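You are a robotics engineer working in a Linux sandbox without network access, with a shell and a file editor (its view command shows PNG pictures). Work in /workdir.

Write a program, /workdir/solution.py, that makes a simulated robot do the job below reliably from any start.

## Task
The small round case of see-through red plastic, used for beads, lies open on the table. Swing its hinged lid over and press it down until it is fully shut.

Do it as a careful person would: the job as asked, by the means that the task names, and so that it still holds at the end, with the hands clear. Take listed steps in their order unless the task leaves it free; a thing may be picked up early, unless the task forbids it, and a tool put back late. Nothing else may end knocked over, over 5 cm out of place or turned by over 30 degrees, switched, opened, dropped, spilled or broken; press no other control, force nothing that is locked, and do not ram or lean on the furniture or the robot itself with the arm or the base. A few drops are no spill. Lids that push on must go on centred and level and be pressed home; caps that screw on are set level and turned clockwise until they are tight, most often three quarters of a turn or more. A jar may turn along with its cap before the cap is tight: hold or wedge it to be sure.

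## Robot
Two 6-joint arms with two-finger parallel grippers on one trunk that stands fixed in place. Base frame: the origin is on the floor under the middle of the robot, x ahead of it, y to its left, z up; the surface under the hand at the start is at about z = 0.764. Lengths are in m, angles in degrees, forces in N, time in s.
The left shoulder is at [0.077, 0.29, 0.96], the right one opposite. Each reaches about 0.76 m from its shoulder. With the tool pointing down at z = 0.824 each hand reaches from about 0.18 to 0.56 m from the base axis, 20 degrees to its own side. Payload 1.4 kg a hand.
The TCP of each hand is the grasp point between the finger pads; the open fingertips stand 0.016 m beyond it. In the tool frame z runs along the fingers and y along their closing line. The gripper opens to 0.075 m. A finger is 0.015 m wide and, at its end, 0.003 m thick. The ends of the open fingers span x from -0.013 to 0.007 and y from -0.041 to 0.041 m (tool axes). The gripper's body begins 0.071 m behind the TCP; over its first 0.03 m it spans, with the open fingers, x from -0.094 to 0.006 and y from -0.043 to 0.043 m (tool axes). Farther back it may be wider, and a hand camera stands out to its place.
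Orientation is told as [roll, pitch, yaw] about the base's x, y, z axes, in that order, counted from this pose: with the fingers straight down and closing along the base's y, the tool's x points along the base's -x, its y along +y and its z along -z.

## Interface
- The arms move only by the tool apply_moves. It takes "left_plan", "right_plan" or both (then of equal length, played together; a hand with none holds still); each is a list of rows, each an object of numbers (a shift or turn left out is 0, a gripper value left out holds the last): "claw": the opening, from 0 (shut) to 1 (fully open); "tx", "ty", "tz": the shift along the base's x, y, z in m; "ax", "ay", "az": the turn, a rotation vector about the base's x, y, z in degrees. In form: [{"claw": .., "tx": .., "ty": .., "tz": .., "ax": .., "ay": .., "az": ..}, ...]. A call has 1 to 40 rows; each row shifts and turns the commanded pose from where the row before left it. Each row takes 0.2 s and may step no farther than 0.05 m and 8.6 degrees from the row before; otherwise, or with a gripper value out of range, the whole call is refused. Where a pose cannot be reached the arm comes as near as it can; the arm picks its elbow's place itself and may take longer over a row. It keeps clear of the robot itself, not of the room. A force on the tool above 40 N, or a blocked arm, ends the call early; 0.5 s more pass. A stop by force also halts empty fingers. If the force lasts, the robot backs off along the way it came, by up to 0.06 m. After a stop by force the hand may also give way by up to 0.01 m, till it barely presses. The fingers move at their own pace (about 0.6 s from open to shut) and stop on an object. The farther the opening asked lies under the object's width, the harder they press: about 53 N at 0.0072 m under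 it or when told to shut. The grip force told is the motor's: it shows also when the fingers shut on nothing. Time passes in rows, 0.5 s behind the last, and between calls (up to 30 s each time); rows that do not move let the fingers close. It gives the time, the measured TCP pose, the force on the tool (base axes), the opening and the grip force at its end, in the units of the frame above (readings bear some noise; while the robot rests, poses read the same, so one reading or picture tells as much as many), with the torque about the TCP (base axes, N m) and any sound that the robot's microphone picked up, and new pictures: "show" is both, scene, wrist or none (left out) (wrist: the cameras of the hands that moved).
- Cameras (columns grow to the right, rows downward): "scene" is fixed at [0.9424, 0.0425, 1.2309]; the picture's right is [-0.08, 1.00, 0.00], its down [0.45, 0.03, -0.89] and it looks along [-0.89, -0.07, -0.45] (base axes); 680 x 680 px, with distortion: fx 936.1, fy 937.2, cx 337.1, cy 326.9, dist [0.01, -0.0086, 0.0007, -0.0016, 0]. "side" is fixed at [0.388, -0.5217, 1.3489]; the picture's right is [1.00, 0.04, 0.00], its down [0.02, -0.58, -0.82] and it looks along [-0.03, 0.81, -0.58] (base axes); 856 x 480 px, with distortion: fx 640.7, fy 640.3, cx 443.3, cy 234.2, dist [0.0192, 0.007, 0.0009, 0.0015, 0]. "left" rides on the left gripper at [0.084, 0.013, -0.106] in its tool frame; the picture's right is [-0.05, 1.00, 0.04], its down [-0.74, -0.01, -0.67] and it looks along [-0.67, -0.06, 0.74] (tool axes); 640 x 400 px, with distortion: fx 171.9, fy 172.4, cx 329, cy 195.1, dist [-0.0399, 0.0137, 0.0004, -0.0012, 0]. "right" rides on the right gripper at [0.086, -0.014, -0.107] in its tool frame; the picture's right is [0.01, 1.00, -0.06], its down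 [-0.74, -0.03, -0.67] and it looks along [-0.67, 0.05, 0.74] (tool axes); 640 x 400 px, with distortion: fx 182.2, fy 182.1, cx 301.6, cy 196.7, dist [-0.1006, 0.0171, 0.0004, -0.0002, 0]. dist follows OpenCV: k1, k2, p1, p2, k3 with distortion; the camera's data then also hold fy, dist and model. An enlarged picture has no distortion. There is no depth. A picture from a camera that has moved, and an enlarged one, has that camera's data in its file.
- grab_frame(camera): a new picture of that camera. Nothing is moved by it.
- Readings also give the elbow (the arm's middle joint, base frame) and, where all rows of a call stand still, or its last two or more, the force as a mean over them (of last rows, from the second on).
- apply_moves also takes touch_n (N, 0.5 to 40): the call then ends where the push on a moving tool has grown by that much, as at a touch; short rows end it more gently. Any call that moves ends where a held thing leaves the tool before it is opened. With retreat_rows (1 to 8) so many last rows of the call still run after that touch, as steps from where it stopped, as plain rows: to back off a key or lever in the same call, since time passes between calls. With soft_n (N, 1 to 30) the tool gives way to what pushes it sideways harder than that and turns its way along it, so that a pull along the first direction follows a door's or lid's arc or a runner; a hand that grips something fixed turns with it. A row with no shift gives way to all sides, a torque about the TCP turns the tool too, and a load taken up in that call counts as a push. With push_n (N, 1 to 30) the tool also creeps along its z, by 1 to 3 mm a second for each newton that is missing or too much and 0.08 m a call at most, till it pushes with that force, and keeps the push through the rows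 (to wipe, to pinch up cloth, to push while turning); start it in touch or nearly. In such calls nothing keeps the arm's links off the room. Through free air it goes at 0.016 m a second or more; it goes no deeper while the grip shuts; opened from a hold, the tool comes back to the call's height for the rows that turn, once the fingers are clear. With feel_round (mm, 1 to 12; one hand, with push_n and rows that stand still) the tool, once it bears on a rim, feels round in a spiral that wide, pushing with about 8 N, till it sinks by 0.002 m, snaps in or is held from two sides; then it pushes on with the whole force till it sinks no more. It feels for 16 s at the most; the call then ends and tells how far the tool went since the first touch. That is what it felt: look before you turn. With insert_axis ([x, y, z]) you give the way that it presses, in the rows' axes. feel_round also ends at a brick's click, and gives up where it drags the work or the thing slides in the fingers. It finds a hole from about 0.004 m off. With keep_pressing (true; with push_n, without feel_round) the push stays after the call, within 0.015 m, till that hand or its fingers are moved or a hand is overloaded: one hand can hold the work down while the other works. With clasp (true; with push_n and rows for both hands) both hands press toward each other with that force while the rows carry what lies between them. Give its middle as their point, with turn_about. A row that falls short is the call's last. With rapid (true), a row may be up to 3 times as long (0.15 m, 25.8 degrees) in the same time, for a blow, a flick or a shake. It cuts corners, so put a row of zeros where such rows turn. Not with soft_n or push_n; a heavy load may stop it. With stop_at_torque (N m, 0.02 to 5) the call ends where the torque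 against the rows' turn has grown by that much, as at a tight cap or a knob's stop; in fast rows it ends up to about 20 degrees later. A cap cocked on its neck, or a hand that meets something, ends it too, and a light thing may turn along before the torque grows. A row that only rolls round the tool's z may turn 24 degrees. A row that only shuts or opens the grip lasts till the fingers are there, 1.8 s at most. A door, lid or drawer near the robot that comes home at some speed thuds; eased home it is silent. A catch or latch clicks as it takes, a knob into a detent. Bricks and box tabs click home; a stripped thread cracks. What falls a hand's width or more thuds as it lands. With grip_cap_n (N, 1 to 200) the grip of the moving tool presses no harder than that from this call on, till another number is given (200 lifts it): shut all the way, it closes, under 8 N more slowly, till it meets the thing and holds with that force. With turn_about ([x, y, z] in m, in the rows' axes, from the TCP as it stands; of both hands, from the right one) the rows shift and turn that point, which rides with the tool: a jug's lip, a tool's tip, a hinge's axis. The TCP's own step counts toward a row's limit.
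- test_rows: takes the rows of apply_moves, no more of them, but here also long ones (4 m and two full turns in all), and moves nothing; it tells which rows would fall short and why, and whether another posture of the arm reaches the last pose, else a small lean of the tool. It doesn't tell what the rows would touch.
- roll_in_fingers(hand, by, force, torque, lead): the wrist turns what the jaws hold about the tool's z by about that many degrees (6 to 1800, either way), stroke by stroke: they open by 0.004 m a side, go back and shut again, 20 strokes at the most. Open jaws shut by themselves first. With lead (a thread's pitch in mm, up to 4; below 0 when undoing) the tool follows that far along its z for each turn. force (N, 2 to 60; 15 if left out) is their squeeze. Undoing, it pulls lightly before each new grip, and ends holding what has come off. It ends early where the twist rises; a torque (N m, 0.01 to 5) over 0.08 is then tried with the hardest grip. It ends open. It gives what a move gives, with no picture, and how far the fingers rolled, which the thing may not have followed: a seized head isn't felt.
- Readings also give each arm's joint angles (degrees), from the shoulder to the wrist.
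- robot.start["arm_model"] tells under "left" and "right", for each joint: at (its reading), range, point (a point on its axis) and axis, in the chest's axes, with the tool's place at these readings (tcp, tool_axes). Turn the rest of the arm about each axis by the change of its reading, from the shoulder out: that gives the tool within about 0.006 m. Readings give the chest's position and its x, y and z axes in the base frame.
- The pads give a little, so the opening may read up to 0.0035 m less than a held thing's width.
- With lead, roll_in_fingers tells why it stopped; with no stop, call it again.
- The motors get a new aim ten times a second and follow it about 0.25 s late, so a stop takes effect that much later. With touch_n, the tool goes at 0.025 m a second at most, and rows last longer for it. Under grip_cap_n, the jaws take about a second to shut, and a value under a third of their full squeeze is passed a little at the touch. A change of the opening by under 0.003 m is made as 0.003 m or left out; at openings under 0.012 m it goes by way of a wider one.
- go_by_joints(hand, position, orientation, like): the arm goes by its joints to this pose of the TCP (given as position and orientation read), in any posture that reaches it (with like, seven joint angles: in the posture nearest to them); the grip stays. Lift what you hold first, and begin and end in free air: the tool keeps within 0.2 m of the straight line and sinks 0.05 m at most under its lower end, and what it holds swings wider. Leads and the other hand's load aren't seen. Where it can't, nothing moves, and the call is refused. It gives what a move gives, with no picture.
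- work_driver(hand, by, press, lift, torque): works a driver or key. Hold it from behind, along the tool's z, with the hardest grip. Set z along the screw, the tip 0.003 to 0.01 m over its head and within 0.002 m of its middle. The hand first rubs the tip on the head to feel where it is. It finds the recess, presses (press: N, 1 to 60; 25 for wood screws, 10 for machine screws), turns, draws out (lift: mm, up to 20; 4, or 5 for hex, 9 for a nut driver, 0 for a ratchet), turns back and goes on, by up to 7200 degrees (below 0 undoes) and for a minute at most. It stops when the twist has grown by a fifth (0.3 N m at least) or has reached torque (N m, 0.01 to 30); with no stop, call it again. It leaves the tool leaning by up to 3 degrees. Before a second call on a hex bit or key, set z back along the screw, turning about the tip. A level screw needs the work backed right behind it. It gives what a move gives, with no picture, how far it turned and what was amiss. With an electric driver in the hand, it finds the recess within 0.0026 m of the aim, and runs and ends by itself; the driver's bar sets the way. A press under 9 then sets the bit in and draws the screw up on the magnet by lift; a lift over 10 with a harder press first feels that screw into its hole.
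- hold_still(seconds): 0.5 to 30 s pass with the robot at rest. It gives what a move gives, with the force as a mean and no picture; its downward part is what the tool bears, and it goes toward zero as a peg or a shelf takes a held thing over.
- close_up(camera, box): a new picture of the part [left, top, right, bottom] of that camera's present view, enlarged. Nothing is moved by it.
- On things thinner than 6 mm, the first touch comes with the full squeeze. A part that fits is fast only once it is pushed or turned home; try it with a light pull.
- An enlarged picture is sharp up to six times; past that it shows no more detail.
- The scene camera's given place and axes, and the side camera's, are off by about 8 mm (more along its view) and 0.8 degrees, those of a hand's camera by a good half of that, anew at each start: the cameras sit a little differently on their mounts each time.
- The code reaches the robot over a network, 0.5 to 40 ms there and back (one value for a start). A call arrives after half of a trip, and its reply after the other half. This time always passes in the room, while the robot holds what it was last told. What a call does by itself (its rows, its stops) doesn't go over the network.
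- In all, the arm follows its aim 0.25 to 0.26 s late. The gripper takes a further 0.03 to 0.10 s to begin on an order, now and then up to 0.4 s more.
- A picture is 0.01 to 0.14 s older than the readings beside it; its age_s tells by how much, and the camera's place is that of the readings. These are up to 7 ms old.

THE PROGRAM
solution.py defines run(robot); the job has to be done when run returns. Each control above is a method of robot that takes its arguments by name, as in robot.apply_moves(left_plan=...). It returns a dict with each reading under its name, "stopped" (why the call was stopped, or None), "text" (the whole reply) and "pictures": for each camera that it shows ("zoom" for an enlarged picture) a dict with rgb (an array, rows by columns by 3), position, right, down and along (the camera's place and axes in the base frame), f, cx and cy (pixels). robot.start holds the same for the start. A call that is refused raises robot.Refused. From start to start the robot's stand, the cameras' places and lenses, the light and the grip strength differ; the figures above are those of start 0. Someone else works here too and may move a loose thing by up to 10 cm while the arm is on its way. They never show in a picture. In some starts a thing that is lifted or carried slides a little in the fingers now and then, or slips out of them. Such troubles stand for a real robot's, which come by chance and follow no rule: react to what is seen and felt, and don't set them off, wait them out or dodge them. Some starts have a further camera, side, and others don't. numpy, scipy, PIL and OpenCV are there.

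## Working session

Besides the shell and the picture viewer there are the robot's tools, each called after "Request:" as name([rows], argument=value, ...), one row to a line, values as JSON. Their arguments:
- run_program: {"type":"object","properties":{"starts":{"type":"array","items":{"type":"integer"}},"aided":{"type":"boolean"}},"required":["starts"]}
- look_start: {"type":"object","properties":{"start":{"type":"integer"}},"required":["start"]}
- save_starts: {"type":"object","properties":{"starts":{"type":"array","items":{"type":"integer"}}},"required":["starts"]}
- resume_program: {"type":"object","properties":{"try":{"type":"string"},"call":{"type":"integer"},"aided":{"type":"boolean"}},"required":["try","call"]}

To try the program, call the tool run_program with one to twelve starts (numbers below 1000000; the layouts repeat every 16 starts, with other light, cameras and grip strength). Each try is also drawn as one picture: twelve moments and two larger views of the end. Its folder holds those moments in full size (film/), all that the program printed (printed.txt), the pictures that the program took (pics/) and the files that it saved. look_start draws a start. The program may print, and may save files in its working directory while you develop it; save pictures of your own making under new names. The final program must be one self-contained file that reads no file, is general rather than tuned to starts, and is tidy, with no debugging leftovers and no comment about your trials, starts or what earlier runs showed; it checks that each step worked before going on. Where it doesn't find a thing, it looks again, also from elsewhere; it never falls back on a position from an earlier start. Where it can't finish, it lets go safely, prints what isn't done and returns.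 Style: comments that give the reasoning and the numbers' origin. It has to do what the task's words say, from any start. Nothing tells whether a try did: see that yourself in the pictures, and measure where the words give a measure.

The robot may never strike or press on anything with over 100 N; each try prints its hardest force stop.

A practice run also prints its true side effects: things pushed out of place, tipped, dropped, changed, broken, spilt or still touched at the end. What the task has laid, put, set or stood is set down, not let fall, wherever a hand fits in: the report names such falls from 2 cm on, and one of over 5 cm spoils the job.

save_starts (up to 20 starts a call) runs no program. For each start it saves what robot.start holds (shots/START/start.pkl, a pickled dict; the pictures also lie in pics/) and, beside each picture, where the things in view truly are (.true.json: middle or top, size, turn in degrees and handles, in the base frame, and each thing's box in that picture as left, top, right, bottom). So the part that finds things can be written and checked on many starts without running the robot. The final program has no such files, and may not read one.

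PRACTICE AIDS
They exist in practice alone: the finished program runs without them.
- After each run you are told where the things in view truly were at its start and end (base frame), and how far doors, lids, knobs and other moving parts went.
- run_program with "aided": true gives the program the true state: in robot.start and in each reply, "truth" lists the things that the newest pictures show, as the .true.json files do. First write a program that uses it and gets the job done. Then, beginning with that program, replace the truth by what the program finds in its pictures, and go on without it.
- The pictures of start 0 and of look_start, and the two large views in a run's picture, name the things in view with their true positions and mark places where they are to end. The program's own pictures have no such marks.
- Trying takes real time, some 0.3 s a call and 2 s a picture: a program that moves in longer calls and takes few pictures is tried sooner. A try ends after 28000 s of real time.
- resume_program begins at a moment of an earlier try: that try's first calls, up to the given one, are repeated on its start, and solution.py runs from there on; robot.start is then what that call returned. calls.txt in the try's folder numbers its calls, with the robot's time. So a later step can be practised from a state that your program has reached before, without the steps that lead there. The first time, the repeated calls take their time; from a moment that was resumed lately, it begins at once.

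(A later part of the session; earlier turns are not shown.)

```bash
cd /workdir && cat dev/sol.py
```

```text
"""Shut the round red bead case.

The case is a disc that stands loose on a flat of its rim. Its lid is a segment of the
disc, hinged at the top; it swings freely until it meets a stiff catch. A single finger
on the sloping lid would shove the light case away, so one open hand does the job:

1. Find the case by its outline, and then measure it against the fingertips with the
   hand's own camera, since the motors' readings are off by more than the rim allows.
2. Put one finger behind the lid and swing it over.
3. Come down astride the disc, one finger on the lid and one on the body, bear down and
   squeeze. The sideways forces cancel and the lid is pressed home.
4. Ease off, open, rise, and see in a picture that the lid is shut.

A case pose is [x, y, z, roll, pitch, yaw, lid]: the disc's middle (m), its turn and the
lid's opening (degrees). In the case's own axes x runs along the hinge, z up, and the
mouth faces -y.
"""
import cv2
import numpy as np
from scipy.spatial.transform import Rotation

# The case, as measured on its outline in enlarged pictures (m, degrees).
RADIUS = 0.0416
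FOOT = 0.0363              # from the middle down to the flat that it stands on
MOUTH = 96.0               # arc of the rim that the lid covers
BODY_HALF = 0.0108         # half widths along the hinge
LID_HALF = 0.0130
LID_WIDEST = 130.0         # the hinge's end stop
LID_OVER = 75.0            # from here on the lid reaches well under a descending finger
LID_SHUT = 2.0             # half of the 4 degrees at which it rests on its catch

# The robot, from its description.
TABLE_Z = 0.764            # within 1 cm; it only tells the search where to begin
FULL_GAP = 0.075
TOOL_DOWN = np.diag([-1.0, 1.0, -1.0])      # the tool's axes at orientation [0, 0, 0]
TIPS = np.array([0.005, 0.0, 0.016])        # midway between the tips' lowest corners
# N m per radian, shoulder to wrist, from the arm's sag under load (the third is fixed).
STIFFNESS = np.array([80.0, 80.0, 80.0, 80.0, 10.0, 10.0, 10.0])
OUTWARD = {"left": 1.0, "right": -1.0}
UP = np.array([0.0, 0.0, 1.0])

# Heights of the fingertips over the hinge; the upright lid's top is at 0.062.
TRAVEL = 0.105             # clears the lid even with a room camera's and the arm's errors
CLEAR = 0.080              # clears it once the hand's camera has measured the case
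SWING = 0.033              # halfway up the lid
HOVER = 0.045              # just over a lid that has been swung over
# Straddling with less than the full gap leaves some to open by: tips that are pushed
# onto the rim at their end stops wedge there, and would lift the case.
STRADDLE_GAP = 0.072


class Setback(Exception):
    """A step didn't work out; the hand backs off and the job is taken up afresh."""


def turn(axes, angles):
    return Rotation.from_euler(axes, angles, degrees=True).as_matrix()


def grid(*axes):
    return np.stack(np.meshgrid(*axes, indexing="ij"), -1).reshape(-1, len(axes))


def span(half, step):
    return np.arange(-half, half + step / 2, step)


# ---------------------------------------------------------------- outlines in pictures

class View:
    """A picture with its camera."""

    def __init__(self, picture):
        self.rgb = np.asarray(picture["rgb"], np.float32)
        self.size = np.array(self.rgb.shape[1::-1])
        self.position = np.array(picture["position"], float)
        self.axes = np.array([picture[k] for k in ("right", "down", "along")], float).T
        self.focal = np.array([picture["f"], picture.get("fy", picture["f"])], float)
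        self.middle = np.array([picture["cx"], picture["cy"]], float)
        self.dist = picture.get("dist", (0.0, 0.0))
        # Red counts half: what shines through the plastic shows mostly in that channel.
        self.colour = cv2.GaussianBlur(self.rgb, (0, 0), 1.0) * np.float32([0.5, 1, 1])

    def project(self, points):
        local = (np.asarray(points) - self.position) @ self.axes
        flat = local[..., :2] / np.maximum(local[..., 2:], 0.01)
        # The lens polynomial holds only within the picture; far outside it folds back.
        r2 = np.minimum((flat ** 2).sum(-1, keepdims=True),
                        ((0.6 * self.size / self.focal) ** 2).sum())
        return self.middle + self.focal * flat * (1 + self.dist[0] * r2 + self.dist[1] * r2 ** 2)

    def shows(self, pixels):
        return np.all((pixels >= 2) & (pixels < self.size - 3), axis=-1)

    def scale(self, point):
        """Pixels per metre at this point."""
        return self.focal[0] / max((point - self.position) @ self.axes[:, 2], 0.05)

    def edge_field(self, blur):
        """Edge directions as (cos, sin) of the doubled angle, spread over blur pixels.

        Every slope well over the grain (3 levels a pixel) counts alike, so that dark red
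        on dark wood weighs as much as red on white.
        """
        dx, dy = (cv2.Sobel(self.colour, -1, *order) / 8 for order in ((1, 0), (0, 1)))
        xx, yy, xy = (dx * dx).sum(2), (dy * dy).sum(2), (dx * dy).sum(2)
        field = np.dstack([xx - yy, 2 * xy]) / (xx + yy + 3 ** 2)[..., None]
        return cv2.GaussianBlur(field, (0, 0), blur)


def sample(image, pixels):
    return cv2.remap(image, pixels.astype(np.float32), None, cv2.INTER_LINEAR)


class Matcher:
    """Lays the outline of a shape on the edges in a view.

    shape(parameters) gives convex solids, each as an array of corners. Whatever falls
    within the outline of the solids in hiding is left out.
    """

    def __init__(self, view, shape, hiding=()):
        self.view, self.shape = view, shape
        self.hiding = [cv2.convexHull(view.project(s).astype(np.float32)) for s in hiding]

    def outline(self, parameters, spacing):
        """Evenly spaced outline points: their weights on the corners, places and normals."""
        solids = self.shape(parameters)
        corners = np.vstack(solids)
        pixels = self.view.project(corners).astype(np.float32)
        step = spacing * self.view.scale(corners.mean(0))
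        firsts = np.cumsum([0] + [len(s) for s in solids])
        hulls = [a + cv2.convexHull(pixels[a:b], returnPoints=False).ravel()
                 for a, b in zip(firsts, firsts[1:])]
        unit = np.eye(len(corners))
        weights, normals = [], []
        for hull in hulls:
            covers = [pixels[other] for other in hulls if other is not hull] + self.hiding
            after = np.roll(hull, -1)
            sides = pixels[after] - pixels[hull]
            lengths = np.linalg.norm(sides, axis=1)
            ends = np.cumsum(lengths)
            marks = np.arange(step / 2, ends[-1], step)
            on = np.searchsorted(ends, marks)
            back = ((ends[on] - marks) / lengths[on])[:, None]
            mix = back * unit[hull[on]] + (1 - back) * unit[after[on]]
            free = np.array([all(cv2.pointPolygonTest(c, at, False) < 0 for c in covers)
                             for at in (mix @ pixels).tolist()], bool)
            weights.append(mix[free])
            normals.append((sides[on, ::-1] * [1, -1] / lengths[on, None])[free])
        weights = np.vstack(weights)
        return weights, weights @ corners, np.vstack(normals)

    def scan(self, field, parameters, shifts, spacing):
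        """The best score among these shifts of the shape, and the parameters so shifted."""
        _, points, normals = self.outline(parameters, spacing)
        if not len(points):
            return 0.0, parameters
        found = sample(field, self.view.project(points + shifts[:, None]))
        wanted = np.c_[normals[:, 0] ** 2 - normals[:, 1] ** 2, 2 * normals.prod(1)]
        scores = (found * wanted).sum(2).mean(1)
        return scores.max(), np.r_[parameters[:3] + shifts[scores.argmax()], parameters[3:]]

    def nearest_edges(self, pixels, normals, reach):
        """How far along each normal a strong, near edge lies (pixels), and its contrast."""
        steps = span(np.ceil(reach) + 1, 0.5)
        lines = pixels[:, None] + steps[:, None] * normals[:, None]
        along = normals[:, None, ::-1] * [1, -1]
        profile = np.mean([sample(self.view.colour, lines + k * along) for k in (-2, 0, 2)], 0)
        rise = np.linalg.norm(profile[:, 4:] - profile[:, :-4], axis=2)
        peaks = rise[:, 1:-1] * (rise[:, 1:-1] >= np.maximum(rise[:, :-2], rise[:, 2:]))
        steps = steps[3:-3]
        best = (peaks * np.exp(-(steps / reach) ** 2)).argmax(1)
        return steps[best], peaks[np.arange(len(best)), best]

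    def fit(self, start, spread, reaches):
        """Robust least squares from start, which is believed to within spread.

        Each round looks for edges within its reach (mm). Gives the parameters and the
        share of the outline that has an edge within half a millimetre or one pixel.
        """
        parameters, spread = np.array(start, float), np.array(spread, float)
        for reach in reaches:
            weights, points, normals = self.outline(parameters, 0.002)
            pixels = self.view.project(points)
            seen = self.view.shows(pixels)
            if seen.sum() < 20:
                return parameters, 0.0
            weights, pixels, normals = weights[seen], pixels[seen], normals[seen]
            mm = self.view.scale(points.mean(0)) / 1000
            reach = max(reach * mm, 2.5)
            offsets, contrast = self.nearest_edges(pixels, normals, reach)
            nudged = [weights @ np.vstack(self.shape(parameters + nudge))
                      for nudge in np.diag(spread) / 1000]
            slopes = 1000 * ((self.view.project(nudged) - pixels) * normals).sum(2).T
            misses = offsets
            for _ in range(5):
                trust = contrast / (contrast + 15) / ((reach / 4) ** 2 + misses ** 2) / 2
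                step = np.linalg.solve(slopes.T * trust @ slopes + np.eye(len(spread)),
                                       slopes.T @ (trust * offsets) + (start - parameters) / spread)
                misses = offsets - slopes @ step
            parameters += step * spread
        return parameters, np.sum((abs(misses) < max(mm / 2, 1)) & (contrast > 4)) / len(seen)


# ---------------------------------------------------------------- the case and the fingers

def disc_part(angles, half):
    """Corners of a part of the disc, from angles that run from the top toward the mouth."""
    angles = np.radians(angles)
    return np.array([[x, -RADIUS * np.sin(a), RADIUS * np.cos(a)]
                     for x in (-half, half) for a in angles])


FLAT = np.degrees(np.arccos(FOOT / RADIUS))
BODY = disc_part(np.r_[np.linspace(MOUTH, 180 - FLAT, 8), np.linspace(180 + FLAT, 360, 20)],
                 BODY_HALF)
LID = disc_part(np.linspace(0, MOUTH, 13), LID_HALF)
HINGE = RADIUS * UP
# The last 3 cm of a finger in tool axes, y counted from its inner face, as its outline
# shows in the hand's camera; STUMP covers the line where this piece is cut off.
FINGER = np.array([[0.005, 0, 0.016], [0.005, 0.0028, 0.016], [-0.006, 0, 0.016],
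                   [-0.0236, 0, -0.004], [0.005, 0, -0.014], [0.005, 0.0082, -0.014]])
STUMP = (FINGER[3:, None] + grid([0], [-0.003, 0.003], [-0.003, 0.003])).reshape(-1, 3)


def case_solids(pose):
    lid = (LID - HINGE) @ turn("x", -pose[6]).T + HINGE
    axes = turn("xyz", pose[3:6])
    return [part @ axes.T + pose[:3] for part in (BODY, lid)]


def is_red(view, pose):
    mask = np.zeros(view.rgb.shape[:2], np.uint8)
    for solid in case_solids(pose):
        cv2.fillConvexPoly(mask, cv2.convexHull(view.project(solid).astype(np.int32)), 1)
    red, green, blue, _ = cv2.mean(view.rgb, mask)
    return red > 1.4 * max(green, blue)


def find_case(view, guesses, shifts, hiding=()):
    """The pose of the case near one of the guesses, or None if the view doesn't show it."""
    guesses = [g for g in guesses if view.shows(view.project(g[:3] + HINGE + shifts)).any()]
    if not guesses:
        return None
    matcher = Matcher(view, case_solids, hiding)
    scale = np.median([view.scale(g[:3]) for g in guesses])
    # Edges are spread over about half of each search's step: 6 mm, then 3 mm.
    coarse, fine = view.edge_field(0.0025 * scale), view.edge_field(0.0015 * scale)
    near, still = grid(*[span(0.012, 0.003)] * 3), np.zeros((1, 3))
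    hits = sorted((matcher.scan(coarse, g, shifts, 0.006) for g in guesses), key=lambda h: -h[0])
    best, best_share = None, 0.6        # clutter fits under half of the outline
    for _, pose in hits[:12]:
        _, pose = matcher.scan(fine, pose, near, 0.004)
        _, pose = max((matcher.scan(fine, np.r_[pose[:6], lid], still, 0.004)
                       for lid in np.linspace(0, LID_WIDEST, 27)), key=lambda h: h[0])
        # The case stands upright; it may seem to lean by the camera's few degrees of error.
        pose, share = matcher.fit(pose, [0.03, 0.03, 0.03, 4, 4, 20, 20],
                                  (10, 8, 6, 6, 4, 3, 2, 2, 1.5, 1.5))
        if share > best_share and is_red(view, pose):
            best, best_share = pose, share
    return best


# ---------------------------------------------------------------- one arm

class Hand:
    """An arm with its gripper and camera. A pose is the fingertips' place and the tool's axes."""

    def __init__(self, robot, side):
        self.robot, self.side = robot, side
        self.read(robot.start)
        self.aim = self.tips, self.axes
        self.camera = View(robot.start["pictures"][side])
        self.camera_place = (self.camera.position - self.tips) @ self.axes
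        self.camera_axes = self.axes.T @ self.camera.axes
        self.camera_error = None

    def read(self, reply):
        self.axes = turn("xyz", reply[f"{self.side}_orientation"]) @ TOOL_DOWN
        self.tips = reply[f"{self.side}_position"] + self.axes @ TIPS
        self.gap = reply[f"{self.side}_finger_gap"]
        self.joints = np.array(reply[f"{self.side}_joint angles"], float)

    def rows(self, poses, step, degrees):
        """Rows that lead from the present aim through these poses."""
        rows = []
        for (tips0, axes0), (tips1, axes1) in zip([self.aim] + poses, poses):
            shift = tips1 - tips0 - (axes1 - axes0) @ TIPS
            twist = Rotation.from_matrix(axes1 @ axes0.T).as_rotvec(degrees=True)
            count = 1 + int(max(np.linalg.norm(shift) / step, np.linalg.norm(twist) / degrees))
            values = (np.r_[shift, twist] / count).tolist()
            rows += [dict(zip(("tx", "ty", "tz", "ax", "ay", "az"), values))] * count
        return rows

    def reaches(self, poses):
        reply = self.robot.test_rows(**{f"{self.side}_plan": self.rows(poses, 1, 180)})
        return f"{self.side} hand would fall short" not in reply

    def play(self, rows, **options):
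        """Run the rows; gives what the microphone heard."""
        heard = ""
        for first in range(0, len(rows), 40):
            reply = self.robot.apply_moves(**{f"{self.side}_plan": rows[first:first + 40]},
                                           **options)
            self.read(reply)
            heard += str(reply.get("heard", ""))
            if reply["stopped"]:
                self.aim = self.tips, self.axes
                raise Setback(reply["stopped"])
        return heard

    def move(self, *poses, speed=0.05):
        self.play(self.rows(list(poses), speed * 0.2, 6))
        self.aim = poses[-1]

    def grip(self, gap, force=200):
        return self.play([{"claw": gap / FULL_GAP}] * 3, grip_cap_n=force)

    def forward(self, joints):
        """The pose at these joint angles, by the robot's own model of the arm."""
        model = self.robot.start["arm_model"][self.side]
        axes = np.array(model["tool_axes"]).T
        tips = model["tcp"] + axes @ TIPS
        for k in reversed(range(len(joints))):
            angle = np.radians(joints[k] - model["at"][k])
            about = Rotation.from_rotvec(np.multiply(model["axis"][k], angle)).as_matrix()
            tips, axes = about @ (tips - model["point"][k]) + model["point"][k], about @ axes
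        chest = np.array(self.robot.start["chest axes"]).T
        return chest @ tips + self.robot.start["chest position"], chest @ axes

    def bear_down(self, force, spot):
        """Push straight down with this force (N), with the fingertips kept over the spot.

        The joints are springs, so an aim straight under the tips would drag them sideways.
        Instead each joint is wound up by its own share of the load.
        """
        tips0, axes0 = self.forward(self.joints)
        levers = np.array([(self.forward(self.joints + nudge)[0] - tips0)[2] / np.radians(0.1)
                           for nudge in 0.1 * np.eye(len(self.joints))])
        tips1, axes1 = self.forward(self.joints - np.degrees(force * levers / STIFFNESS))
        self.move((np.r_[spot[:2], self.tips[2]] + tips1 - tips0, axes1 @ axes0.T @ self.axes),
                  speed=0.03)

    def fingers(self, part=FINGER):
        return [((part + [0, self.gap / 2, 0]) * [1, side, 1] - TIPS) @ self.axes.T + self.tips
                for side in (1, -1)]

    def close_up(self, middle, radius):
        """An enlarged view of that ball by the hand's camera."""
        self.camera.position = self.tips + self.axes @ self.camera_place
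        self.camera.axes = self.axes @ self.camera_axes
        half = min(radius * self.camera.scale(middle), self.camera.size.min() / 2)
        centre = np.clip(self.camera.project(middle), half, self.camera.size - half)
        box = np.r_[centre - half, centre + half].astype(int).tolist()
        view = View(self.robot.close_up(camera=self.side, box=box)["pictures"]["zoom"])
        if self.camera_error is not None:
            view.position -= self.axes @ self.camera_error
        return view

    def calibrate(self):
        """Find how far the camera sits from its told place, from where it sees the tips."""
        view = self.close_up(self.tips, 0.055)
        matcher = Matcher(view, lambda shift: [finger + shift for finger in self.fingers()],
                          self.fingers(STUMP))
        field = view.edge_field(0.0008 * view.scale(self.tips))
        # Four times the 4.5 mm by which such a camera is usually off.
        _, shift = matcher.scan(field, np.zeros(3), grid(*[span(0.018, 0.0015)] * 3), 0.002)
        matcher = Matcher(view, matcher.shape, [stump + shift for stump in self.fingers(STUMP)])
        shift, share = matcher.fit(shift, [0.01] * 3, (2, 1.5, 1, 1))
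        if share < 0.75:
            raise Setback("the fingertips don't show clearly in the hand's camera")
        self.camera_error = shift @ self.axes


# ---------------------------------------------------------------- the job

class Job:
    def __init__(self, robot):
        self.robot = robot
        self.hands = {side: Hand(robot, side) for side in OUTWARD}
        self.hand = None        # the hand at work
        self.stance = None      # its tool's axes in the case's axes
        self.case = None        # the case's pose as last seen, in that hand's readings
        self.hinge = None       # where that hand's readings put the hinge's middle

    def pose(self, along, across, height):
        """The hand's pose with its tips that far from the hinge, in the case's axes."""
        return (self.hinge + turn("z", self.case[5]) @ [along, across, height],
                turn("xyz", self.case[3:6]) @ self.stance)

    def tips_from_hinge(self):
        return (self.hand.tips - self.hinge) @ turn("z", self.case[5])

    def views(self):
        """Ever more views of the table: the room's cameras, then the hands' from high up."""
        for name in ("scene", "side"):
            if name in self.robot.start["pictures"]:
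                yield View(self.robot.grab_frame(camera=name)["pictures"][name])
        for ahead, aside, lean in ((0.36, 0.12, 35), (0.28, 0.22, 20)):
            for side, hand in self.hands.items():
                self.clear_way(side)
                spot = np.array([ahead, OUTWARD[side] * aside, TABLE_Z + 0.21])
                hand.move((spot, turn("y", -lean) @ TOOL_DOWN), speed=0.15)
                yield hand.close_up(np.r_[ahead + 0.1, spot[1], TABLE_Z + FOOT], 0.2)

    def locate(self):
        """Search all the table that the arms reach, for a case turned any way."""
        guesses = grid(0.48 + span(0.18, 0.09), span(0.36, 0.09), [TABLE_Z + FOOT],
                       [0], [0], np.arange(-180, 180, 20), [LID_WIDEST - 8])
        shifts = grid(span(0.045, 0.006), span(0.045, 0.006), span(0.015, 0.015))
        if self.case is not None:
            guesses[:, 6] = self.case[6]
        for view in self.views():
            case = find_case(view, guesses, shifts)
            if case is not None:
                # From afar the table's height tells the distance better than the size does.
                ray = case[:3] - view.position
                case[:3] = view.position + ray * (TABLE_Z + FOOT - view.position[2]) / ray[2]
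                self.case, self.hinge = case, case[:3] + HINGE
                return
        raise Setback("no camera shows the case standing on the table")

    def clear_way(self, side):
        """Put the other hand high up in front of its own shoulder."""
        other = next(hand for hand in self.hands.values() if hand.side != side)
        spot = np.array([0.28, OUTWARD[other.side] * 0.28, TABLE_Z + 0.23])
        if np.linalg.norm(other.aim[0] - spot) > 0.02:
            other.move((spot, TOOL_DOWN), speed=0.15)

    def choose_hand(self):
        """The nearer hand, leaning as little as lets it reach all the work with 2 cm to spare.

        It faces along the hinge with its fingers in the disc's plane. From 35 degrees of
        lean on, its camera has a good view of the disc's face.
        """
        for side in sorted(OUTWARD, key=lambda s: -OUTWARD[s] * self.hinge[1]):
            self.clear_way(side)
            shoulder = self.robot.start["arm_model"][side]["point"][0]
            away = np.sign((self.hinge - shoulder) @ turn("z", self.case[5])[:, 0])
            for lean in (35, 42, 50, 58):
                self.stance = turn("yz", [-lean, 90 - 90 * away]) @ TOOL_DOWN
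                corners = ((0, TRAVEL), (0, -0.03), (-0.065, 0.01), (-0.065, CLEAR))
                if self.hands[side].reaches([self.pose(0.02 * away, *c) for c in corners]):
                    self.hand = self.hands[side]
                    return
        raise Setback("neither hand reaches the case")

    def look(self, doubt=0.018):
        """Measure the case anew with the hand's camera, within doubt (m) of where it was."""
        hand = self.hand
        view = hand.close_up(self.hinge - 0.02 * UP, 0.07 + doubt)
        guesses = [np.r_[self.hinge - HINGE, self.case[3:]] + [0, 0, 0, 0, 0, yaw, 0]
                   for yaw in (0, -15, 15)]
        case = find_case(view, guesses, grid(*[span(doubt, 0.006)] * 3), hand.fingers())
        if case is None:
            raise Setback("the case is no longer where it was seen")
        # The case's seeming lean is the error in the hand's read orientation; taken out,
        # the way from the tips to the hinge is the one that the arm truly has to go.
        axes = turn("xyz", case[3:6])
        way = (case[:3] + axes @ HINGE - hand.tips) @ axes
        self.case, self.hinge = case, hand.tips + turn("z", case[5]) @ way

    def approach(self):
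        self.hand.move(self.pose(0, 0, TRAVEL), speed=0.15)
        if self.hand.camera_error is None:
            self.hand.calibrate()
        self.look(doubt=0.048)

    def swing_lid(self):
        """Lower the open hand astride the lid, and draw its rear finger over the hinge."""
        behind = FULL_GAP / 2
        self.hand.move(self.pose(0, 0.03 - behind, CLEAR))
        self.look()
        self.hand.move(self.pose(0, 0.03 - behind, CLEAR), self.pose(0, 0.03 - behind, SWING))
        self.look()
        self.hand.move(self.pose(0, 0.022 - behind, SWING), self.pose(0, -0.01 - behind, SWING),
                       self.pose(0, -0.025 - behind, 0.015), speed=0.03)
        self.hand.move(self.pose(0, -0.015 - behind, CLEAR), self.pose(0, 0, CLEAR), speed=0.08)
        self.look()
        if self.case[6] > LID_OVER:
            raise Setback(f"the lid swung only to {self.case[6]:.0f} degrees")

    def sink_to(self, height):
        """Go on down over the hinge. Friction keeps a sinking arm a steady way behind its aim."""
        tips, axes = self.pose(0, 0, height)
        self.hand.move((tips + self.hand.aim[0] - self.hand.tips, axes), speed=0.03)
        self.look()

    def straddle(self):
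        """Set the tips on lid and body; on its way the one finger lowers the lid to its catch."""
        self.hand.grip(STRADDLE_GAP)
        self.hand.move(self.pose(0, 0, CLEAR), self.pose(0, 0, HOVER))
        self.look()
        self.sink_to(0.0)
        seat = np.sqrt(RADIUS ** 2 - (self.hand.gap / 2) ** 2) - RADIUS
        self.sink_to(seat)
        along, across, height = self.tips_from_hinge()
        if abs(along) > 0.6 * BODY_HALF or abs(across) > 0.008 or height > seat + 0.012:
            raise Setback("the fingertips didn't land on the middle of the rim")

    def press_lid(self, load):
        """Bear down with load (N), so that the tips can't climb the rim, and squeeze."""
        hand, spot = self.hand, self.hand.tips
        for share in (0.4, 0.7, 1.0):
            hand.bear_down(share * load, spot)
        # The lid has 3 mm to go, and 5 mm more give a firm squeeze. Asking for no more
        # than that keeps a slip of the tips short.
        heard = hand.grip(hand.gap - 0.008, force=35)
        if "click" not in heard:
            hand.bear_down(1.5 * load, spot)
            heard = hand.grip(hand.gap - 0.008)
        print("The catch clicked." if "click" in heard else "No click was heard.")
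        # Unwind the arm first: opened under load, the fingers would run down the rim.
        hand.bear_down(load / 2, spot)
        hand.bear_down(0, spot)
        hand.grip(FULL_GAP)
        hand.move((hand.tips + 0.05 * UP, hand.aim[1]), speed=0.04)
        self.look()

    def attempt(self, load):
        self.locate()
        self.choose_hand()
        self.approach()
        if self.case[6] > LID_OVER:
            self.swing_lid()
        self.straddle()
        self.press_lid(load)
        if self.case[6] > LID_SHUT:
            raise Setback(f"the lid is still {self.case[6]:.1f} degrees open")

    def withdraw(self):
        """Take any load off, open, rise clear of the case and draw back from it."""
        hand, self.hand = self.hand, None
        if hand is None:
            return
        try:
            hand.move((hand.tips, hand.axes))
            hand.grip(FULL_GAP)
            high = np.r_[hand.tips[:2], self.hinge[2] + TRAVEL]
            hand.move((high, hand.axes),
                      (high + [-0.08, 0.05 * OUTWARD[hand.side], 0.02], hand.axes), speed=0.1)
        except (Setback, self.robot.Refused) as trouble:
            print(f"The {hand.side} hand couldn't draw back: {trouble}")


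def run(robot):
    job = Job(robot)
    for load in (8, 8, 10, 12, 12):
        try:
            job.attempt(load)
        except (Setback, robot.Refused) as trouble:
            print(f"Setback: {trouble}")
            job.withdraw()
        else:
            job.withdraw()
            print(f"Done: the lid is shut (seen at {job.case[6]:.1f} degrees).")
            return
    print("Not done: the lid of the bead case was not seen to be shut.")
```

```bash
cd /workdir && cat dev/trace.py; ls runs; cat dev/mont.py; cat dev/tloc.py
```

```text
# ---- development only: a log of every call
np.set_printoptions(precision=1, suppress=True, linewidth=220)
def log(*a):
    with open('log.txt', 'a') as f: print(*a, file=f)
LAST = {}
def _tr(r):
    if 'truth' not in r: return ''
    t = {k['name']: k for k in r['truth']}; c = t.get('round bead case', {}); l = t.get('bead case lid', {})
    LAST.update(lid=l.get('now'), piv=l.get('pivot'), tilt=c.get('tilt'))
    return f"lid {l.get('now')} piv {l.get('pivot')} yaw {c.get('yaw')} tilt {c.get('tilt')}"
class Spy:
    def __init__(s, robot): s._r = robot
    def __getattr__(s, k): return getattr(s._r, k)
    def apply_moves(s, **kw):
        import inspect
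        r = s._r.apply_moves(**kw); side = 'left' if 'left_plan' in kw else 'right'
        names = [f.function for f in inspect.stack(0)[1:6] if f.function not in ('play', 'attempt', 'run', 'move')]
        log('/'.join(names[:2]), side[0], r['t'], np.array(r[side + '_position']) * 1000, 'F', np.array(r.get(side + '_mean force', r[side + '_force'])), 'gap', r[side + '_finger_gap'], r[side + '_finger_force'], _tr(r), r.get('heard', ''), r['stopped'] or '')
        return r
_look, _fit, _run = Job.look, Matcher.fit, run
SH = []
def fit(s, *a):
    r = _fit(s, *a); SH.append(r[1]); return r
Matcher.fit = fit
def look(s, *a, **k):
    SH.clear()
    try: return _look(s, *a, **k)
    finally: log('   look', round(max(SH + [0]), 2), 'hinge', s.hinge * 1000, 'ang', s.case[3:], 'tips', s.tips_from_hinge() * 1000, 'lag', (s.hand.tips - s.hand.aim[0]) * 1000)
Job.look = look
def run(robot): _run(Spy(robot))
002_start0
002_start5
002_start7
003_start0
004_start0
004_start5
004_start7
005_start0
005_start7
006_start17
006_start18
006_start19
006_start20
006_start22
006_start24
006_start25
006_start26
006_start27
006_start28
006_start29
006_start31
007_start17
007_start18
007_start22
007_start25
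007_start26
007_start31
import sys
from PIL import Image
def mont(files,out,h=400,cols=3):
    ims=[Image.open(f).convert('RGB') if isinstance(f,str) else Image.fromarray(f) for f in files]; ims=[i.resize((int(i.width*h/i.height),h)) for i in ims]
    rows=[ims[i:i+cols] for i in range(0,len(ims),cols)]
    W=max(sum(i.width for i in r) for r in rows); m=Image.new('RGB',(W,h*len(rows)))
    for k,r in enumerate(rows):
        x=0
        for i in r: m.paste(i,(x,k*h)); x+=i.width
    m.save(out)
if __name__=='__main__': mont(sys.argv[3:],'dev/m.png',int(sys.argv[1]),int(sys.argv[2]))
import sys,pickle,json,time,glob; sys.path.insert(0,'dev')
import sol; from sol import *
np.set_printoptions(precision=1,suppress=True,linewidth=200)
SH=[]
_f=Matcher.fit
def fit(s,*a):
    r=_f(s,*a); SH.append(r); return r
Matcher.fit=fit
guesses = grid(0.48 + span(0.18, 0.09), span(0.36, 0.09), [TABLE_Z + FOOT],[0], [0], np.arange(-180, 180, 20), [LID_WIDEST - 8])
shifts = grid(span(0.045, 0.006), span(0.045, 0.006), span(0.015, 0.015))
for s in map(int,sys.argv[1:]):
    st=pickle.load(open(f'shots/{s}/start.pkl','rb')); o=[]
    t={k['name']:k for f in glob.glob(f'shots/{s}/pics/*.true.json') for k in json.load(open(f))['things']}
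    l=t['bead case lid']; c=np.array(l['pivot'])-HINGE
    for cam in ('scene','side'):
        if cam not in st['pictures']: continue
        v=View(st['pictures'][cam]); t0=time.time(); SH.clear(); p=find_case(v,guesses,shifts)
        d=lambda q: np.linalg.norm(v.project(q[:3])-v.project(c))/v.scale(c)
        good=max([q for x,q in SH if d(x)<0.04]+[0]); bad=max([q for x,q in SH if d(x)>=0.04]+[0])
        o+=['|',f'{good:.2f}/{bad:.2f}']
        if p is None: o+=['NONE']; continue
        ray=p[:3]-v.position; q=v.position+ray*(TABLE_Z+FOOT-v.position[2])/ray[2]
        o+=[((p[:3]-c)*1000).round().astype(int),((q-c)*1000).round().astype(int),(p[5:]-[t['round bead case']['yaw']+90,l['now']]).round().astype(int),f'{time.time()-t0:.0f}s']
    print(s,*o,flush=True)
```

```bash
cd /workdir && cat runs/007_start31/log.txt | head -30; ls runs/007_start31/pics | head -30; cat runs/007_start31/printed.txt; echo; cat runs/007_start17/log.txt | cut -c1-200 | head -70
```

```text
clear_way/choose_hand l 4.7 [ 285.8  282.9 1007.1] F [ 1.2 -0.6 -0.2] gap 0.075 0.1 lid 130.0 piv [0.512, -0.014, 0.843] yaw -92.0 tilt 0  
approach r 7.2 [525.5 -33.9 967.3] F [-6.3 -5.1 -2.2] gap 0.075 0.1 lid 130.0 piv [0.512, -0.014, 0.843] yaw -92.0 tilt 0  
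   look 0.51 hinge [533.6 -31.9 841.9] ang [  1.1   1.2  -2.5 128.5] tips [ -3.4  -2.1 109.3] lag [-3.5 -1.9  4.3]
withdraw r 8.3 [525.5 -34.1 969.2] F [-3.9 -2.2 -1.6] gap 0.075 0.1 lid 130.0 piv [0.512, -0.014, 0.843] yaw -92.0 tilt 0  
grip/withdraw r 9.4 [525.5 -34.1 969.1] F [-3.6 -3.1 -1.8] gap 0.075 0.0 lid 130.0 piv [0.512, -0.014, 0.843] yaw -92.0 tilt 0  
withdraw r 11.1 [447.3 -84.2 978.3] F [7.4 4.4 2.2] gap 0.075 0.0 lid 130.0 piv [0.512, -0.014, 0.843] yaw -92.0 tilt 0  
approach r 15.4 [530.9 -29.3 970.2] F [-5.6 -4.4 -2.7] gap 0.075 0.1 lid 130.0 piv [0.512, -0.014, 0.843] yaw -92.0 tilt 0  
   look 0.35 hinge [533.2 -31.  841.9] ang [ -0.6   1.7  -3.2 -10.4] tips [  2.4   1.6 112.2] lag [2.4 1.5 7.2]
withdraw r 16.4 [530.9 -29.  972.1] F [-6.4 -3.8 -2.2] gap 0.075 0.0 lid 130.0 piv [0.512, -0.014, 0.843] yaw -92.0 tilt 0  
grip/withdraw r 17.5 [531.2 -29.4 972.2] F [-0.6 -0.6  0.2] gap 0.075 0.1 lid 130.0 piv [0.512, -0.014, 0.843] yaw -92.0 tilt 0  
withdraw r 19.2 [454.  -80.4 979.1] F [5.3 3.7 3.6] gap 0.075 0.1 lid 130.0 piv [0.512, -0.014, 0.843] yaw -92.0 tilt 0  
approach r 22.6 [527.9 -31.8 965.3] F [-9.8 -5.8 -3.9] gap 0.075 0.0 lid 130.0 piv [0.512, -0.014, 0.843] yaw -92.0 tilt 0  
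   look 0.51 hinge [533.5 -31.7 841.9] ang [  0.2   1.1  -2.4 -36.1] tips [ -0.7  -0.3 107.4] lag [-0.7 -0.3  2.4]
withdraw r 23.5 [527.3 -31.7 963.9] F [7.7 5.3 3.4] gap 0.075 0.0 lid 130.0 piv [0.512, -0.014, 0.843] yaw -92.0 tilt 0  
grip/withdraw r 24.6 [527.2 -31.5 963.6] F [1.9 1.2 1.1] gap 0.075 0.0 lid 130.0 piv [0.512, -0.014, 0.843] yaw -92.0 tilt 0  
withdraw r 26.4 [447.3 -81.6 980.1] F [6.4 5.3 2.2] gap 0.075 0.1 lid 130.0 piv [0.512, -0.014, 0.843] yaw -92.0 tilt 0  
approach r 29.8 [527.3 -29.  969.7] F [-8.8 -6.6 -2.4] gap 0.075 0.1 lid 130.0 piv [0.512, -0.014, 0.843] yaw -92.0 tilt 0  
   look 0.35 hinge [533.4 -31.3 841.9] ang [ 0.1  1.5 -2.7 -8.7] tips [ -1.3   2.2 111.8] lag [-1.2  2.2  6.8]
withdraw r 30.7 [526.8 -27.5 971.5] F [1.  1.  0.9] gap 0.075 0.1 lid 130.0 piv [0.512, -0.014, 0.843] yaw -92.0 tilt 0  
grip/withdraw r 31.9 [526.8 -27.5 971.4] F [-0.  -0.3  0.1] gap 0.075 0.1 lid 130.0 piv [0.512, -0.014, 0.843] yaw -92.0 tilt 0  
withdraw r 33.6 [448.3 -77.4 978.1] F [6.6 4.1 2.2] gap 0.075 0.0 lid 130.0 piv [0.512, -0.014, 0.843] yaw -92.0 tilt 0  
approach r 37.1 [525.4 -28.8 969.8] F [-9.3 -6.4 -4.2] gap 0.075 0.1 lid 130.0 piv [0.512, -0.014, 0.843] yaw -92.0 tilt 0  
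   look 0.54 hinge [533.5 -31.5 841.9] ang [  0.1   1.5  -2.7 -34.8] tips [ -3.4   2.5 111.9] lag [-3.2  2.6  6.9]
withdraw r 38.0 [524.6 -28.2 970.1] F [-3.1 -2.5 -1.7] gap 0.075 0.0 lid 130.0 piv [0.512, -0.014, 0.843] yaw -92.0 tilt 0  
grip/withdraw r 39.1 [524.5 -28.1 970.1] F [-0.2 -0.3 -0.3] gap 0.075 0.1 lid 130.0 piv [0.512, -0.014, 0.843] yaw -92.0 tilt 0  
withdraw r 40.9 [445.7 -75.1 979.5] F [4.  1.7 1.3] gap 0.075 0.1 lid 130.0 piv [0.512, -0.014, 0.843] yaw -92.0 tilt 0  
000_left.json
000_left.png
000_right.json
000_right.png
000_scene.json
000_scene.png
000_side.json
000_side.png
001_scene.json
001_scene.png
006_zoom.json
006_zoom.png
007_zoom.json
007_zoom.png
011_scene.json
011_scene.png
014_zoom.json
014_zoom.png
019_scene.json
019_scene.png
022_zoom.json
022_zoom.png
027_scene.json
027_scene.png
030_zoom.json
030_zoom.png
035_scene.json
035_scene.png
038_zoom.json
038_zoom.png
Setback: the case is no longer where it was seen
Setback: the case is no longer where it was seen
Setback: the case is no longer where it was seen
Setback: the case is no longer where it was seen
Setback: the case is no longer where it was seen
Not done: the lid of the bead case was not seen to be shut.

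clear_way/choose_hand r 4.3 [ 287.3 -278.9 1009.9] F [2.7 1.1 0.1] gap 0.075 0.0 lid 130.0 piv [0.541, 0.01, 0.832] yaw -89.0 tilt 0  
approach l 6.8 [549.3   9.6 962.3] F [-8.9  6.9 -2.3] gap 0.075 0.1 lid 130.0 piv [0.541, 0.01, 0.832] yaw -89.0 tilt 0  
   look 0.36 hinge [559.7   7.2 841.9] ang [  0.2  -0.5   0.7 130.7] tips [ -1.4   2.6 106.3] lag [-1.4  2.6  1.3]
withdraw l 8.0 [549.3  10.1 962.8] F [-2.2  1.1 -0.3] gap 0.075 0.1 lid 130.0 piv [0.541, 0.01, 0.832] yaw -89.0 tilt 0  
grip/withdraw l 9.2 [549.3  10.1 962.7] F [-1.8  1.6 -0.6] gap 0.075 0.0 lid 130.0 piv [0.541, 0.01, 0.832] yaw -89.0 tilt 0  
withdraw l 10.9 [469.5  61.  976. ] F [ 6.6 -5.4  1. ] gap 0.075 0.1 lid 130.0 piv [0.541, 0.01, 0.832] yaw -89.0 tilt 0  
approach l 15.3 [549.6   5.9 966. ] F [-9.4  6.8 -3.4] gap 0.075 0.0 lid 130.0 piv [0.541, 0.01, 0.832] yaw -89.0 tilt 0  
   look 0.23 hinge [559.7   7.2 841.9] ang [  0.7  -0.5  -0.1 132.5] tips [ -0.7  -1.2 110.2] lag [-0.7 -1.2  5.2]
withdraw l 16.3 [550.5   4.4 967.8] F [-1.5  0.9 -1.5] gap 0.075 0.0 lid 130.0 piv [0.541, 0.01, 0.832] yaw -89.0 tilt 0  
grip/withdraw l 17.5 [550.4   4.4 967.6] F [-0.3 -0.  -0. ] gap 0.075 0.0 lid 130.0 piv [0.541, 0.01, 0.832] yaw -89.0 tilt 0  
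withdraw l 19.2 [471.2  54.7 976.9] F [ 5.8 -3.   1.8] gap 0.075 0.0 lid 130.0 piv [0.541, 0.01, 0.832] yaw -89.0 tilt 0  
approach l 23.5 [549.3   5.  966.6] F [-9.6  7.1 -2.6] gap 0.075 0.0 lid 130.0 piv [0.541, 0.01, 0.832] yaw -89.0 tilt 0  
   look 0.3 hinge [559.7   7.2 841.9] ang [  0.6  -0.7   0.2 132.2] tips [ -1.1  -2.1 110.8] lag [-1.1 -2.1  5.8]
withdraw l 24.5 [548.9   3.6 967.7] F [-0.7  0.5 -1.6] gap 0.075 0.1 lid 130.0 piv [0.541, 0.01, 0.832] yaw -89.0 tilt 0  
grip/withdraw l 25.6 [548.9   3.6 967.6] F [ 0.7 -0.5  0.1] gap 0.075 0.0 lid 130.0 piv [0.541, 0.01, 0.832] yaw -89.0 tilt 0  
withdraw l 27.4 [469.1  54.5 974.4] F [ 5.  -3.6  1.6] gap 0.075 0.1 lid 130.0 piv [0.541, 0.01, 0.832] yaw -89.0 tilt 0  
views/locate l 34.7 [356.  117.4 988.7] F [-1.7  1.7 -1.4] gap 0.075 0.1 lid 130.0 piv [0.541, 0.01, 0.832] yaw -89.0 tilt 0  
clear_way/choose_hand l 39.6 [ 283.4  280.5 1007.4] F [-3.4 -0.3 -3.4] gap 0.075 0.1 lid 130.0 piv [0.541, 0.01, 0.832] yaw -89.0 tilt 0  
approach r 43.1 [555.6  -5.5 964.8] F [5.  3.5 2.7] gap 0.075 0.0 lid 130.0 piv [0.541, 0.01, 0.832] yaw -89.0 tilt 0  
   look 0.91 hinge [551.1  12.7 828.9] ang [ -0.2   2.1  -0.1 128.6] tips [ 11.5 -18.4 120.7] lag [-0.8 -3.3  2.7]
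swing_lid r 45.0 [546.7   1.6 928.5] F [3.8 2.1 2.2] gap 0.075 0.0 lid 130.0 piv [0.541, 0.01, 0.832] yaw -89.0 tilt 0  
   look 0.95 hinge [548.4  10.3 829.5] ang [  0.6   1.9  -0.2 129.9] tips [ 4.8 -8.9 83.6] lag [ 2.1 -3.7  4.2]
swing_lid r 47.4 [543.1   1.2 866.3] F [-2.4 -1.1  2.4] gap 0.075 0.0 lid 130.0 piv [0.541, 0.01, 0.832] yaw -89.0 tilt 0  
   look 0.84 hinge [548.9   9.2 829. ] ang [  1.1   2.6   0.6 132.2] tips [ 0.8 -7.8 21.9] lag [ 1.3 -1.5  9.4]
swing_lid r 49.7 [540.7 -22.6 856.3] F [ 6.   5.3 -1.9] gap 0.075 0.0 lid 130.0 piv [0.54, 0.009, 0.832] yaw -89.0 tilt 1  
PROBE h 12 dlid 0 dy -1
swing_lid r 51.2 [543.5  -8.6 867.5] F [-5.7 -4.7  0.2] gap 0.075 0.1 lid 127.7 piv [0.541, 0.01, 0.832] yaw -89.0 tilt 0  
swing_lid r 53.2 [540.5 -23.3 859.8] F [ 7.1  4.8 -0.8] gap 0.075 0.0 lid 127.7 piv [0.541, 0.009, 0.832] yaw -89.0 tilt 1  
PROBE h 15 dlid 0 dy -1
swing_lid r 54.7 [544.2  -8.3 873.2] F [-7.5 -4.9  0.2] gap 0.075 0.1 lid 127.2 piv [0.541, 0.01, 0.832] yaw -89.0 tilt 0  
swing_lid r 56.7 [540.9 -23.6 865.3] F [ 5.7  4.5 -0.6] gap 0.075 0.1 lid 126.6 piv [0.541, 0.009, 0.832] yaw -89.0 tilt 1  
PROBE h 21 dlid -1 dy -1
swing_lid r 58.2 [543.6  -9.  877.4] F [-4.6 -4.6 -2.1] gap 0.075 0.0 lid 126.3 piv [0.541, 0.01, 0.832] yaw -89.0 tilt 0  
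swing_lid r 60.2 [540.5 -24.  870.6] F [ 6.6  5.4 -0.9] gap 0.075 0.0 lid 126.2 piv [0.541, 0.009, 0.832] yaw -89.0 tilt 1  
PROBE h 26 dlid 0 dy -1
swing_lid r 61.7 [543.4  -9.  882.9] F [-4.5 -5.2 -0.4] gap 0.075 0.2 lid 126.0 piv [0.541, 0.01, 0.832] yaw -89.0 tilt 0  
swing_lid r 63.7 [540.5 -24.6 876.8] F [ 7.8  7.1 -0.5] gap 0.075 0.0 lid 122.0 piv [0.541, 0.01, 0.832] yaw -89.0 tilt 0  
PROBE h 32 dlid -4 dy 0
swing_lid r 65.2 [543.6  -8.6 887.9] F [-4.7 -4.9 -0.3] gap 0.075 0.1 lid 122.0 piv [0.541, 0.01, 0.832] yaw -89.0 tilt 0  
swing_lid r 66.2 [542.6  -9.1 897.7] F [-2.1 -1.7 -2.2] gap 0.075 0.0 lid 122.0 piv [0.541, 0.01, 0.832] yaw -89.0 tilt 0  
swing_lid r 67.3 [541.7 -20.6 889.9] F [5.8 4.3 1. ] gap 0.075 0.1 lid 122.0 piv [0.541, 0.01, 0.832] yaw -89.0 tilt 0  
  at [-1.5  7.8 45.3]
swing_lid r 68.3 [541.7 -27.9 889.2] F [6.  5.1 0.4] gap 0.075 0.0 lid 122.0 piv [0.541, 0.01, 0.832] yaw -89.0 tilt 0  
  at [-1.5  0.6 44.6]
swing_lid r 69.4 [542.  -39.4 887.2] F [5.6 5.  1.1] gap 0.075 0.1 lid 106.3 piv [0.541, 0.01, 0.832] yaw -89.0 tilt 0  
  at [ -1.2 -10.9  42.6]
swing_lid r 70.6 [541.6 -49.4 878.4] F [ 8.5  6.7 -0.4] gap 0.075 0.0 lid 83.5 piv [0.541, 0.01, 0.832] yaw -89.0 tilt 0  
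  at [ -1.8 -20.9  33.8]
swing_lid r 71.7 [542.1 -49.9 872.4] F [2.1 3.7 0.8] gap 0.075 0.1 lid 74.1 piv [0.541, 0.01, 0.832] yaw -89.0 tilt 0  
  at [ -1.1 -21.3  27.8]
swing_lid r 73.1 [544.6 -48.2 866.7] F [ 0.3 -0.1  1.8] gap 0.075 0.1 lid 67.6 piv [0.541, 0.01, 0.832] yaw -89.0 tilt 0  
  at [  1.6 -19.5  22.3]
swing_lid r 75.4 [542.1   6.9 927.4] F [-3.1 -3.6 -1.7] gap 0.075 0.2 lid 62.4 piv [0.541, 0.01, 0.832] yaw -89.0 tilt 0  
   look 0.98 hinge [548.7   7.9 829.6] ang [ 1.5  2.2  0.2 62.8] tips [-0.3 -0.6 82.3] lag [-0.5 -1.9  2.9]
grip/straddle r 76.8 [542.1   7.4 928. ] F [-6.8 -5.9 -2.1] gap 0.0721 0.1 lid 62.4 piv [0.541, 0.01, 0.832] yaw -89.0 tilt 0  
straddle r 78.3 [542.7   7.1 898.5] F [0.7 0.  0.9] gap 0.0721 0.1 lid 62.4 piv [0.541, 0.01, 0.832] yaw -89.0 tilt 0  
   look 0.97 hinge [548.3   7.4 829.7] ang [ 1.5  2.1 -0.2 63.3] tips [ 0.9  0.2 53.3] lag [ 0.4 -0.3  8.4]
sink_to/straddle r 80.9 [542.8   8.  846.6] F [1.  1.1 1.9] gap 0.0721 0.0 lid 19.9 piv [0.541, 0.01, 0.832] yaw -89.0 tilt 0  
   look 0.92 hinge [546.8   9.2 829.6] ang [ 1.5  2.3  0.4 20.5] tips [ 2.5 -0.7  1.5] lag [1.5 0.8 9.9]
sink_to/straddle r 82.4 [543.1   7.6 829.1] F [-0.4 -0.6  2.5] gap 0.0721 0.1 lid 4.0 piv [0.542, 0.01, 0.832] yaw -88.0 tilt 1  
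   look 0.85 hinge [546.8  10.9 829.8] ang [0.8 2.8 0.4 4.5] tips [  2.9  -2.8 -16.1] lag [ 4.4 -0.3 14.8]
bear_down/press_lid r 84.1 [542.1   6.3 827.7] F [-1.2 -0.7  4.1] gap 0.0722 1.5 lid 3.9 piv [0.541, 0.01, 0.832] yaw -88.0 tilt 0  
bear_down/press_lid r 85.7 [541.2   6.2 826.3] F [-0.3 -0.1  7.3] gap 0.0723 1.1 lid 3.6 piv [0.541, 0.01, 0.832] yaw -88.0 tilt 0  
bear_down/press_lid r 87.8 [540.    7.  823.9] F [-0.8 -0.1 11.3] gap 0.0703 10.3 lid 0.1 piv [0.541, 0.011, 0.832] yaw -88.0 tilt 0 click 
grip/press_lid r 89.0 [540.6   7.9 827.4] F [-0.7 -0.3 11.9] gap 0.0645 20.1 lid -0.0 piv [0.542, 0.01, 0.832] yaw -88.0 tilt 1  
bear_down/press_lid r 91.2 [539.8   5.4 826. ] F [-1.4 -1.2 17.2] gap 0.0643 19.4 lid -0.0 piv [0.541, 0.01, 0.832] yaw -88.0 tilt 0  
grip/press_lid r 92.4 [551.4   9.  837.9] F [-1.1 -0.3 18.2] gap 0.0543 0.1 lid -0.0 piv [0.545, 0.011, 0.832] yaw -88.0 tilt 2  stopped in row 1 (right hand): the held thing left the tool; the comman
withdraw r 93.6 [548.6   8.  836.7] F [0.9 1.  0.8] gap 0.0573 0.2 lid -0.0 piv [0.541, 0.011, 0.832] yaw -88.0 tilt 0  
grip/withdraw r 95.0 [545.6   6.1 834.4] F [1.2 0.8 0.8] gap 0.075 0.0 lid -0.0 piv [0.541, 0.011, 0.832] yaw -88.0 tilt 0  
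withdraw r 97.7 [459.2 -48.5 959.1] F [6.3 4.3 2.1] gap 0.075 0.1 lid -0.0 piv [0.541, 0.011, 0.832] yaw -88.0 tilt 0  
```

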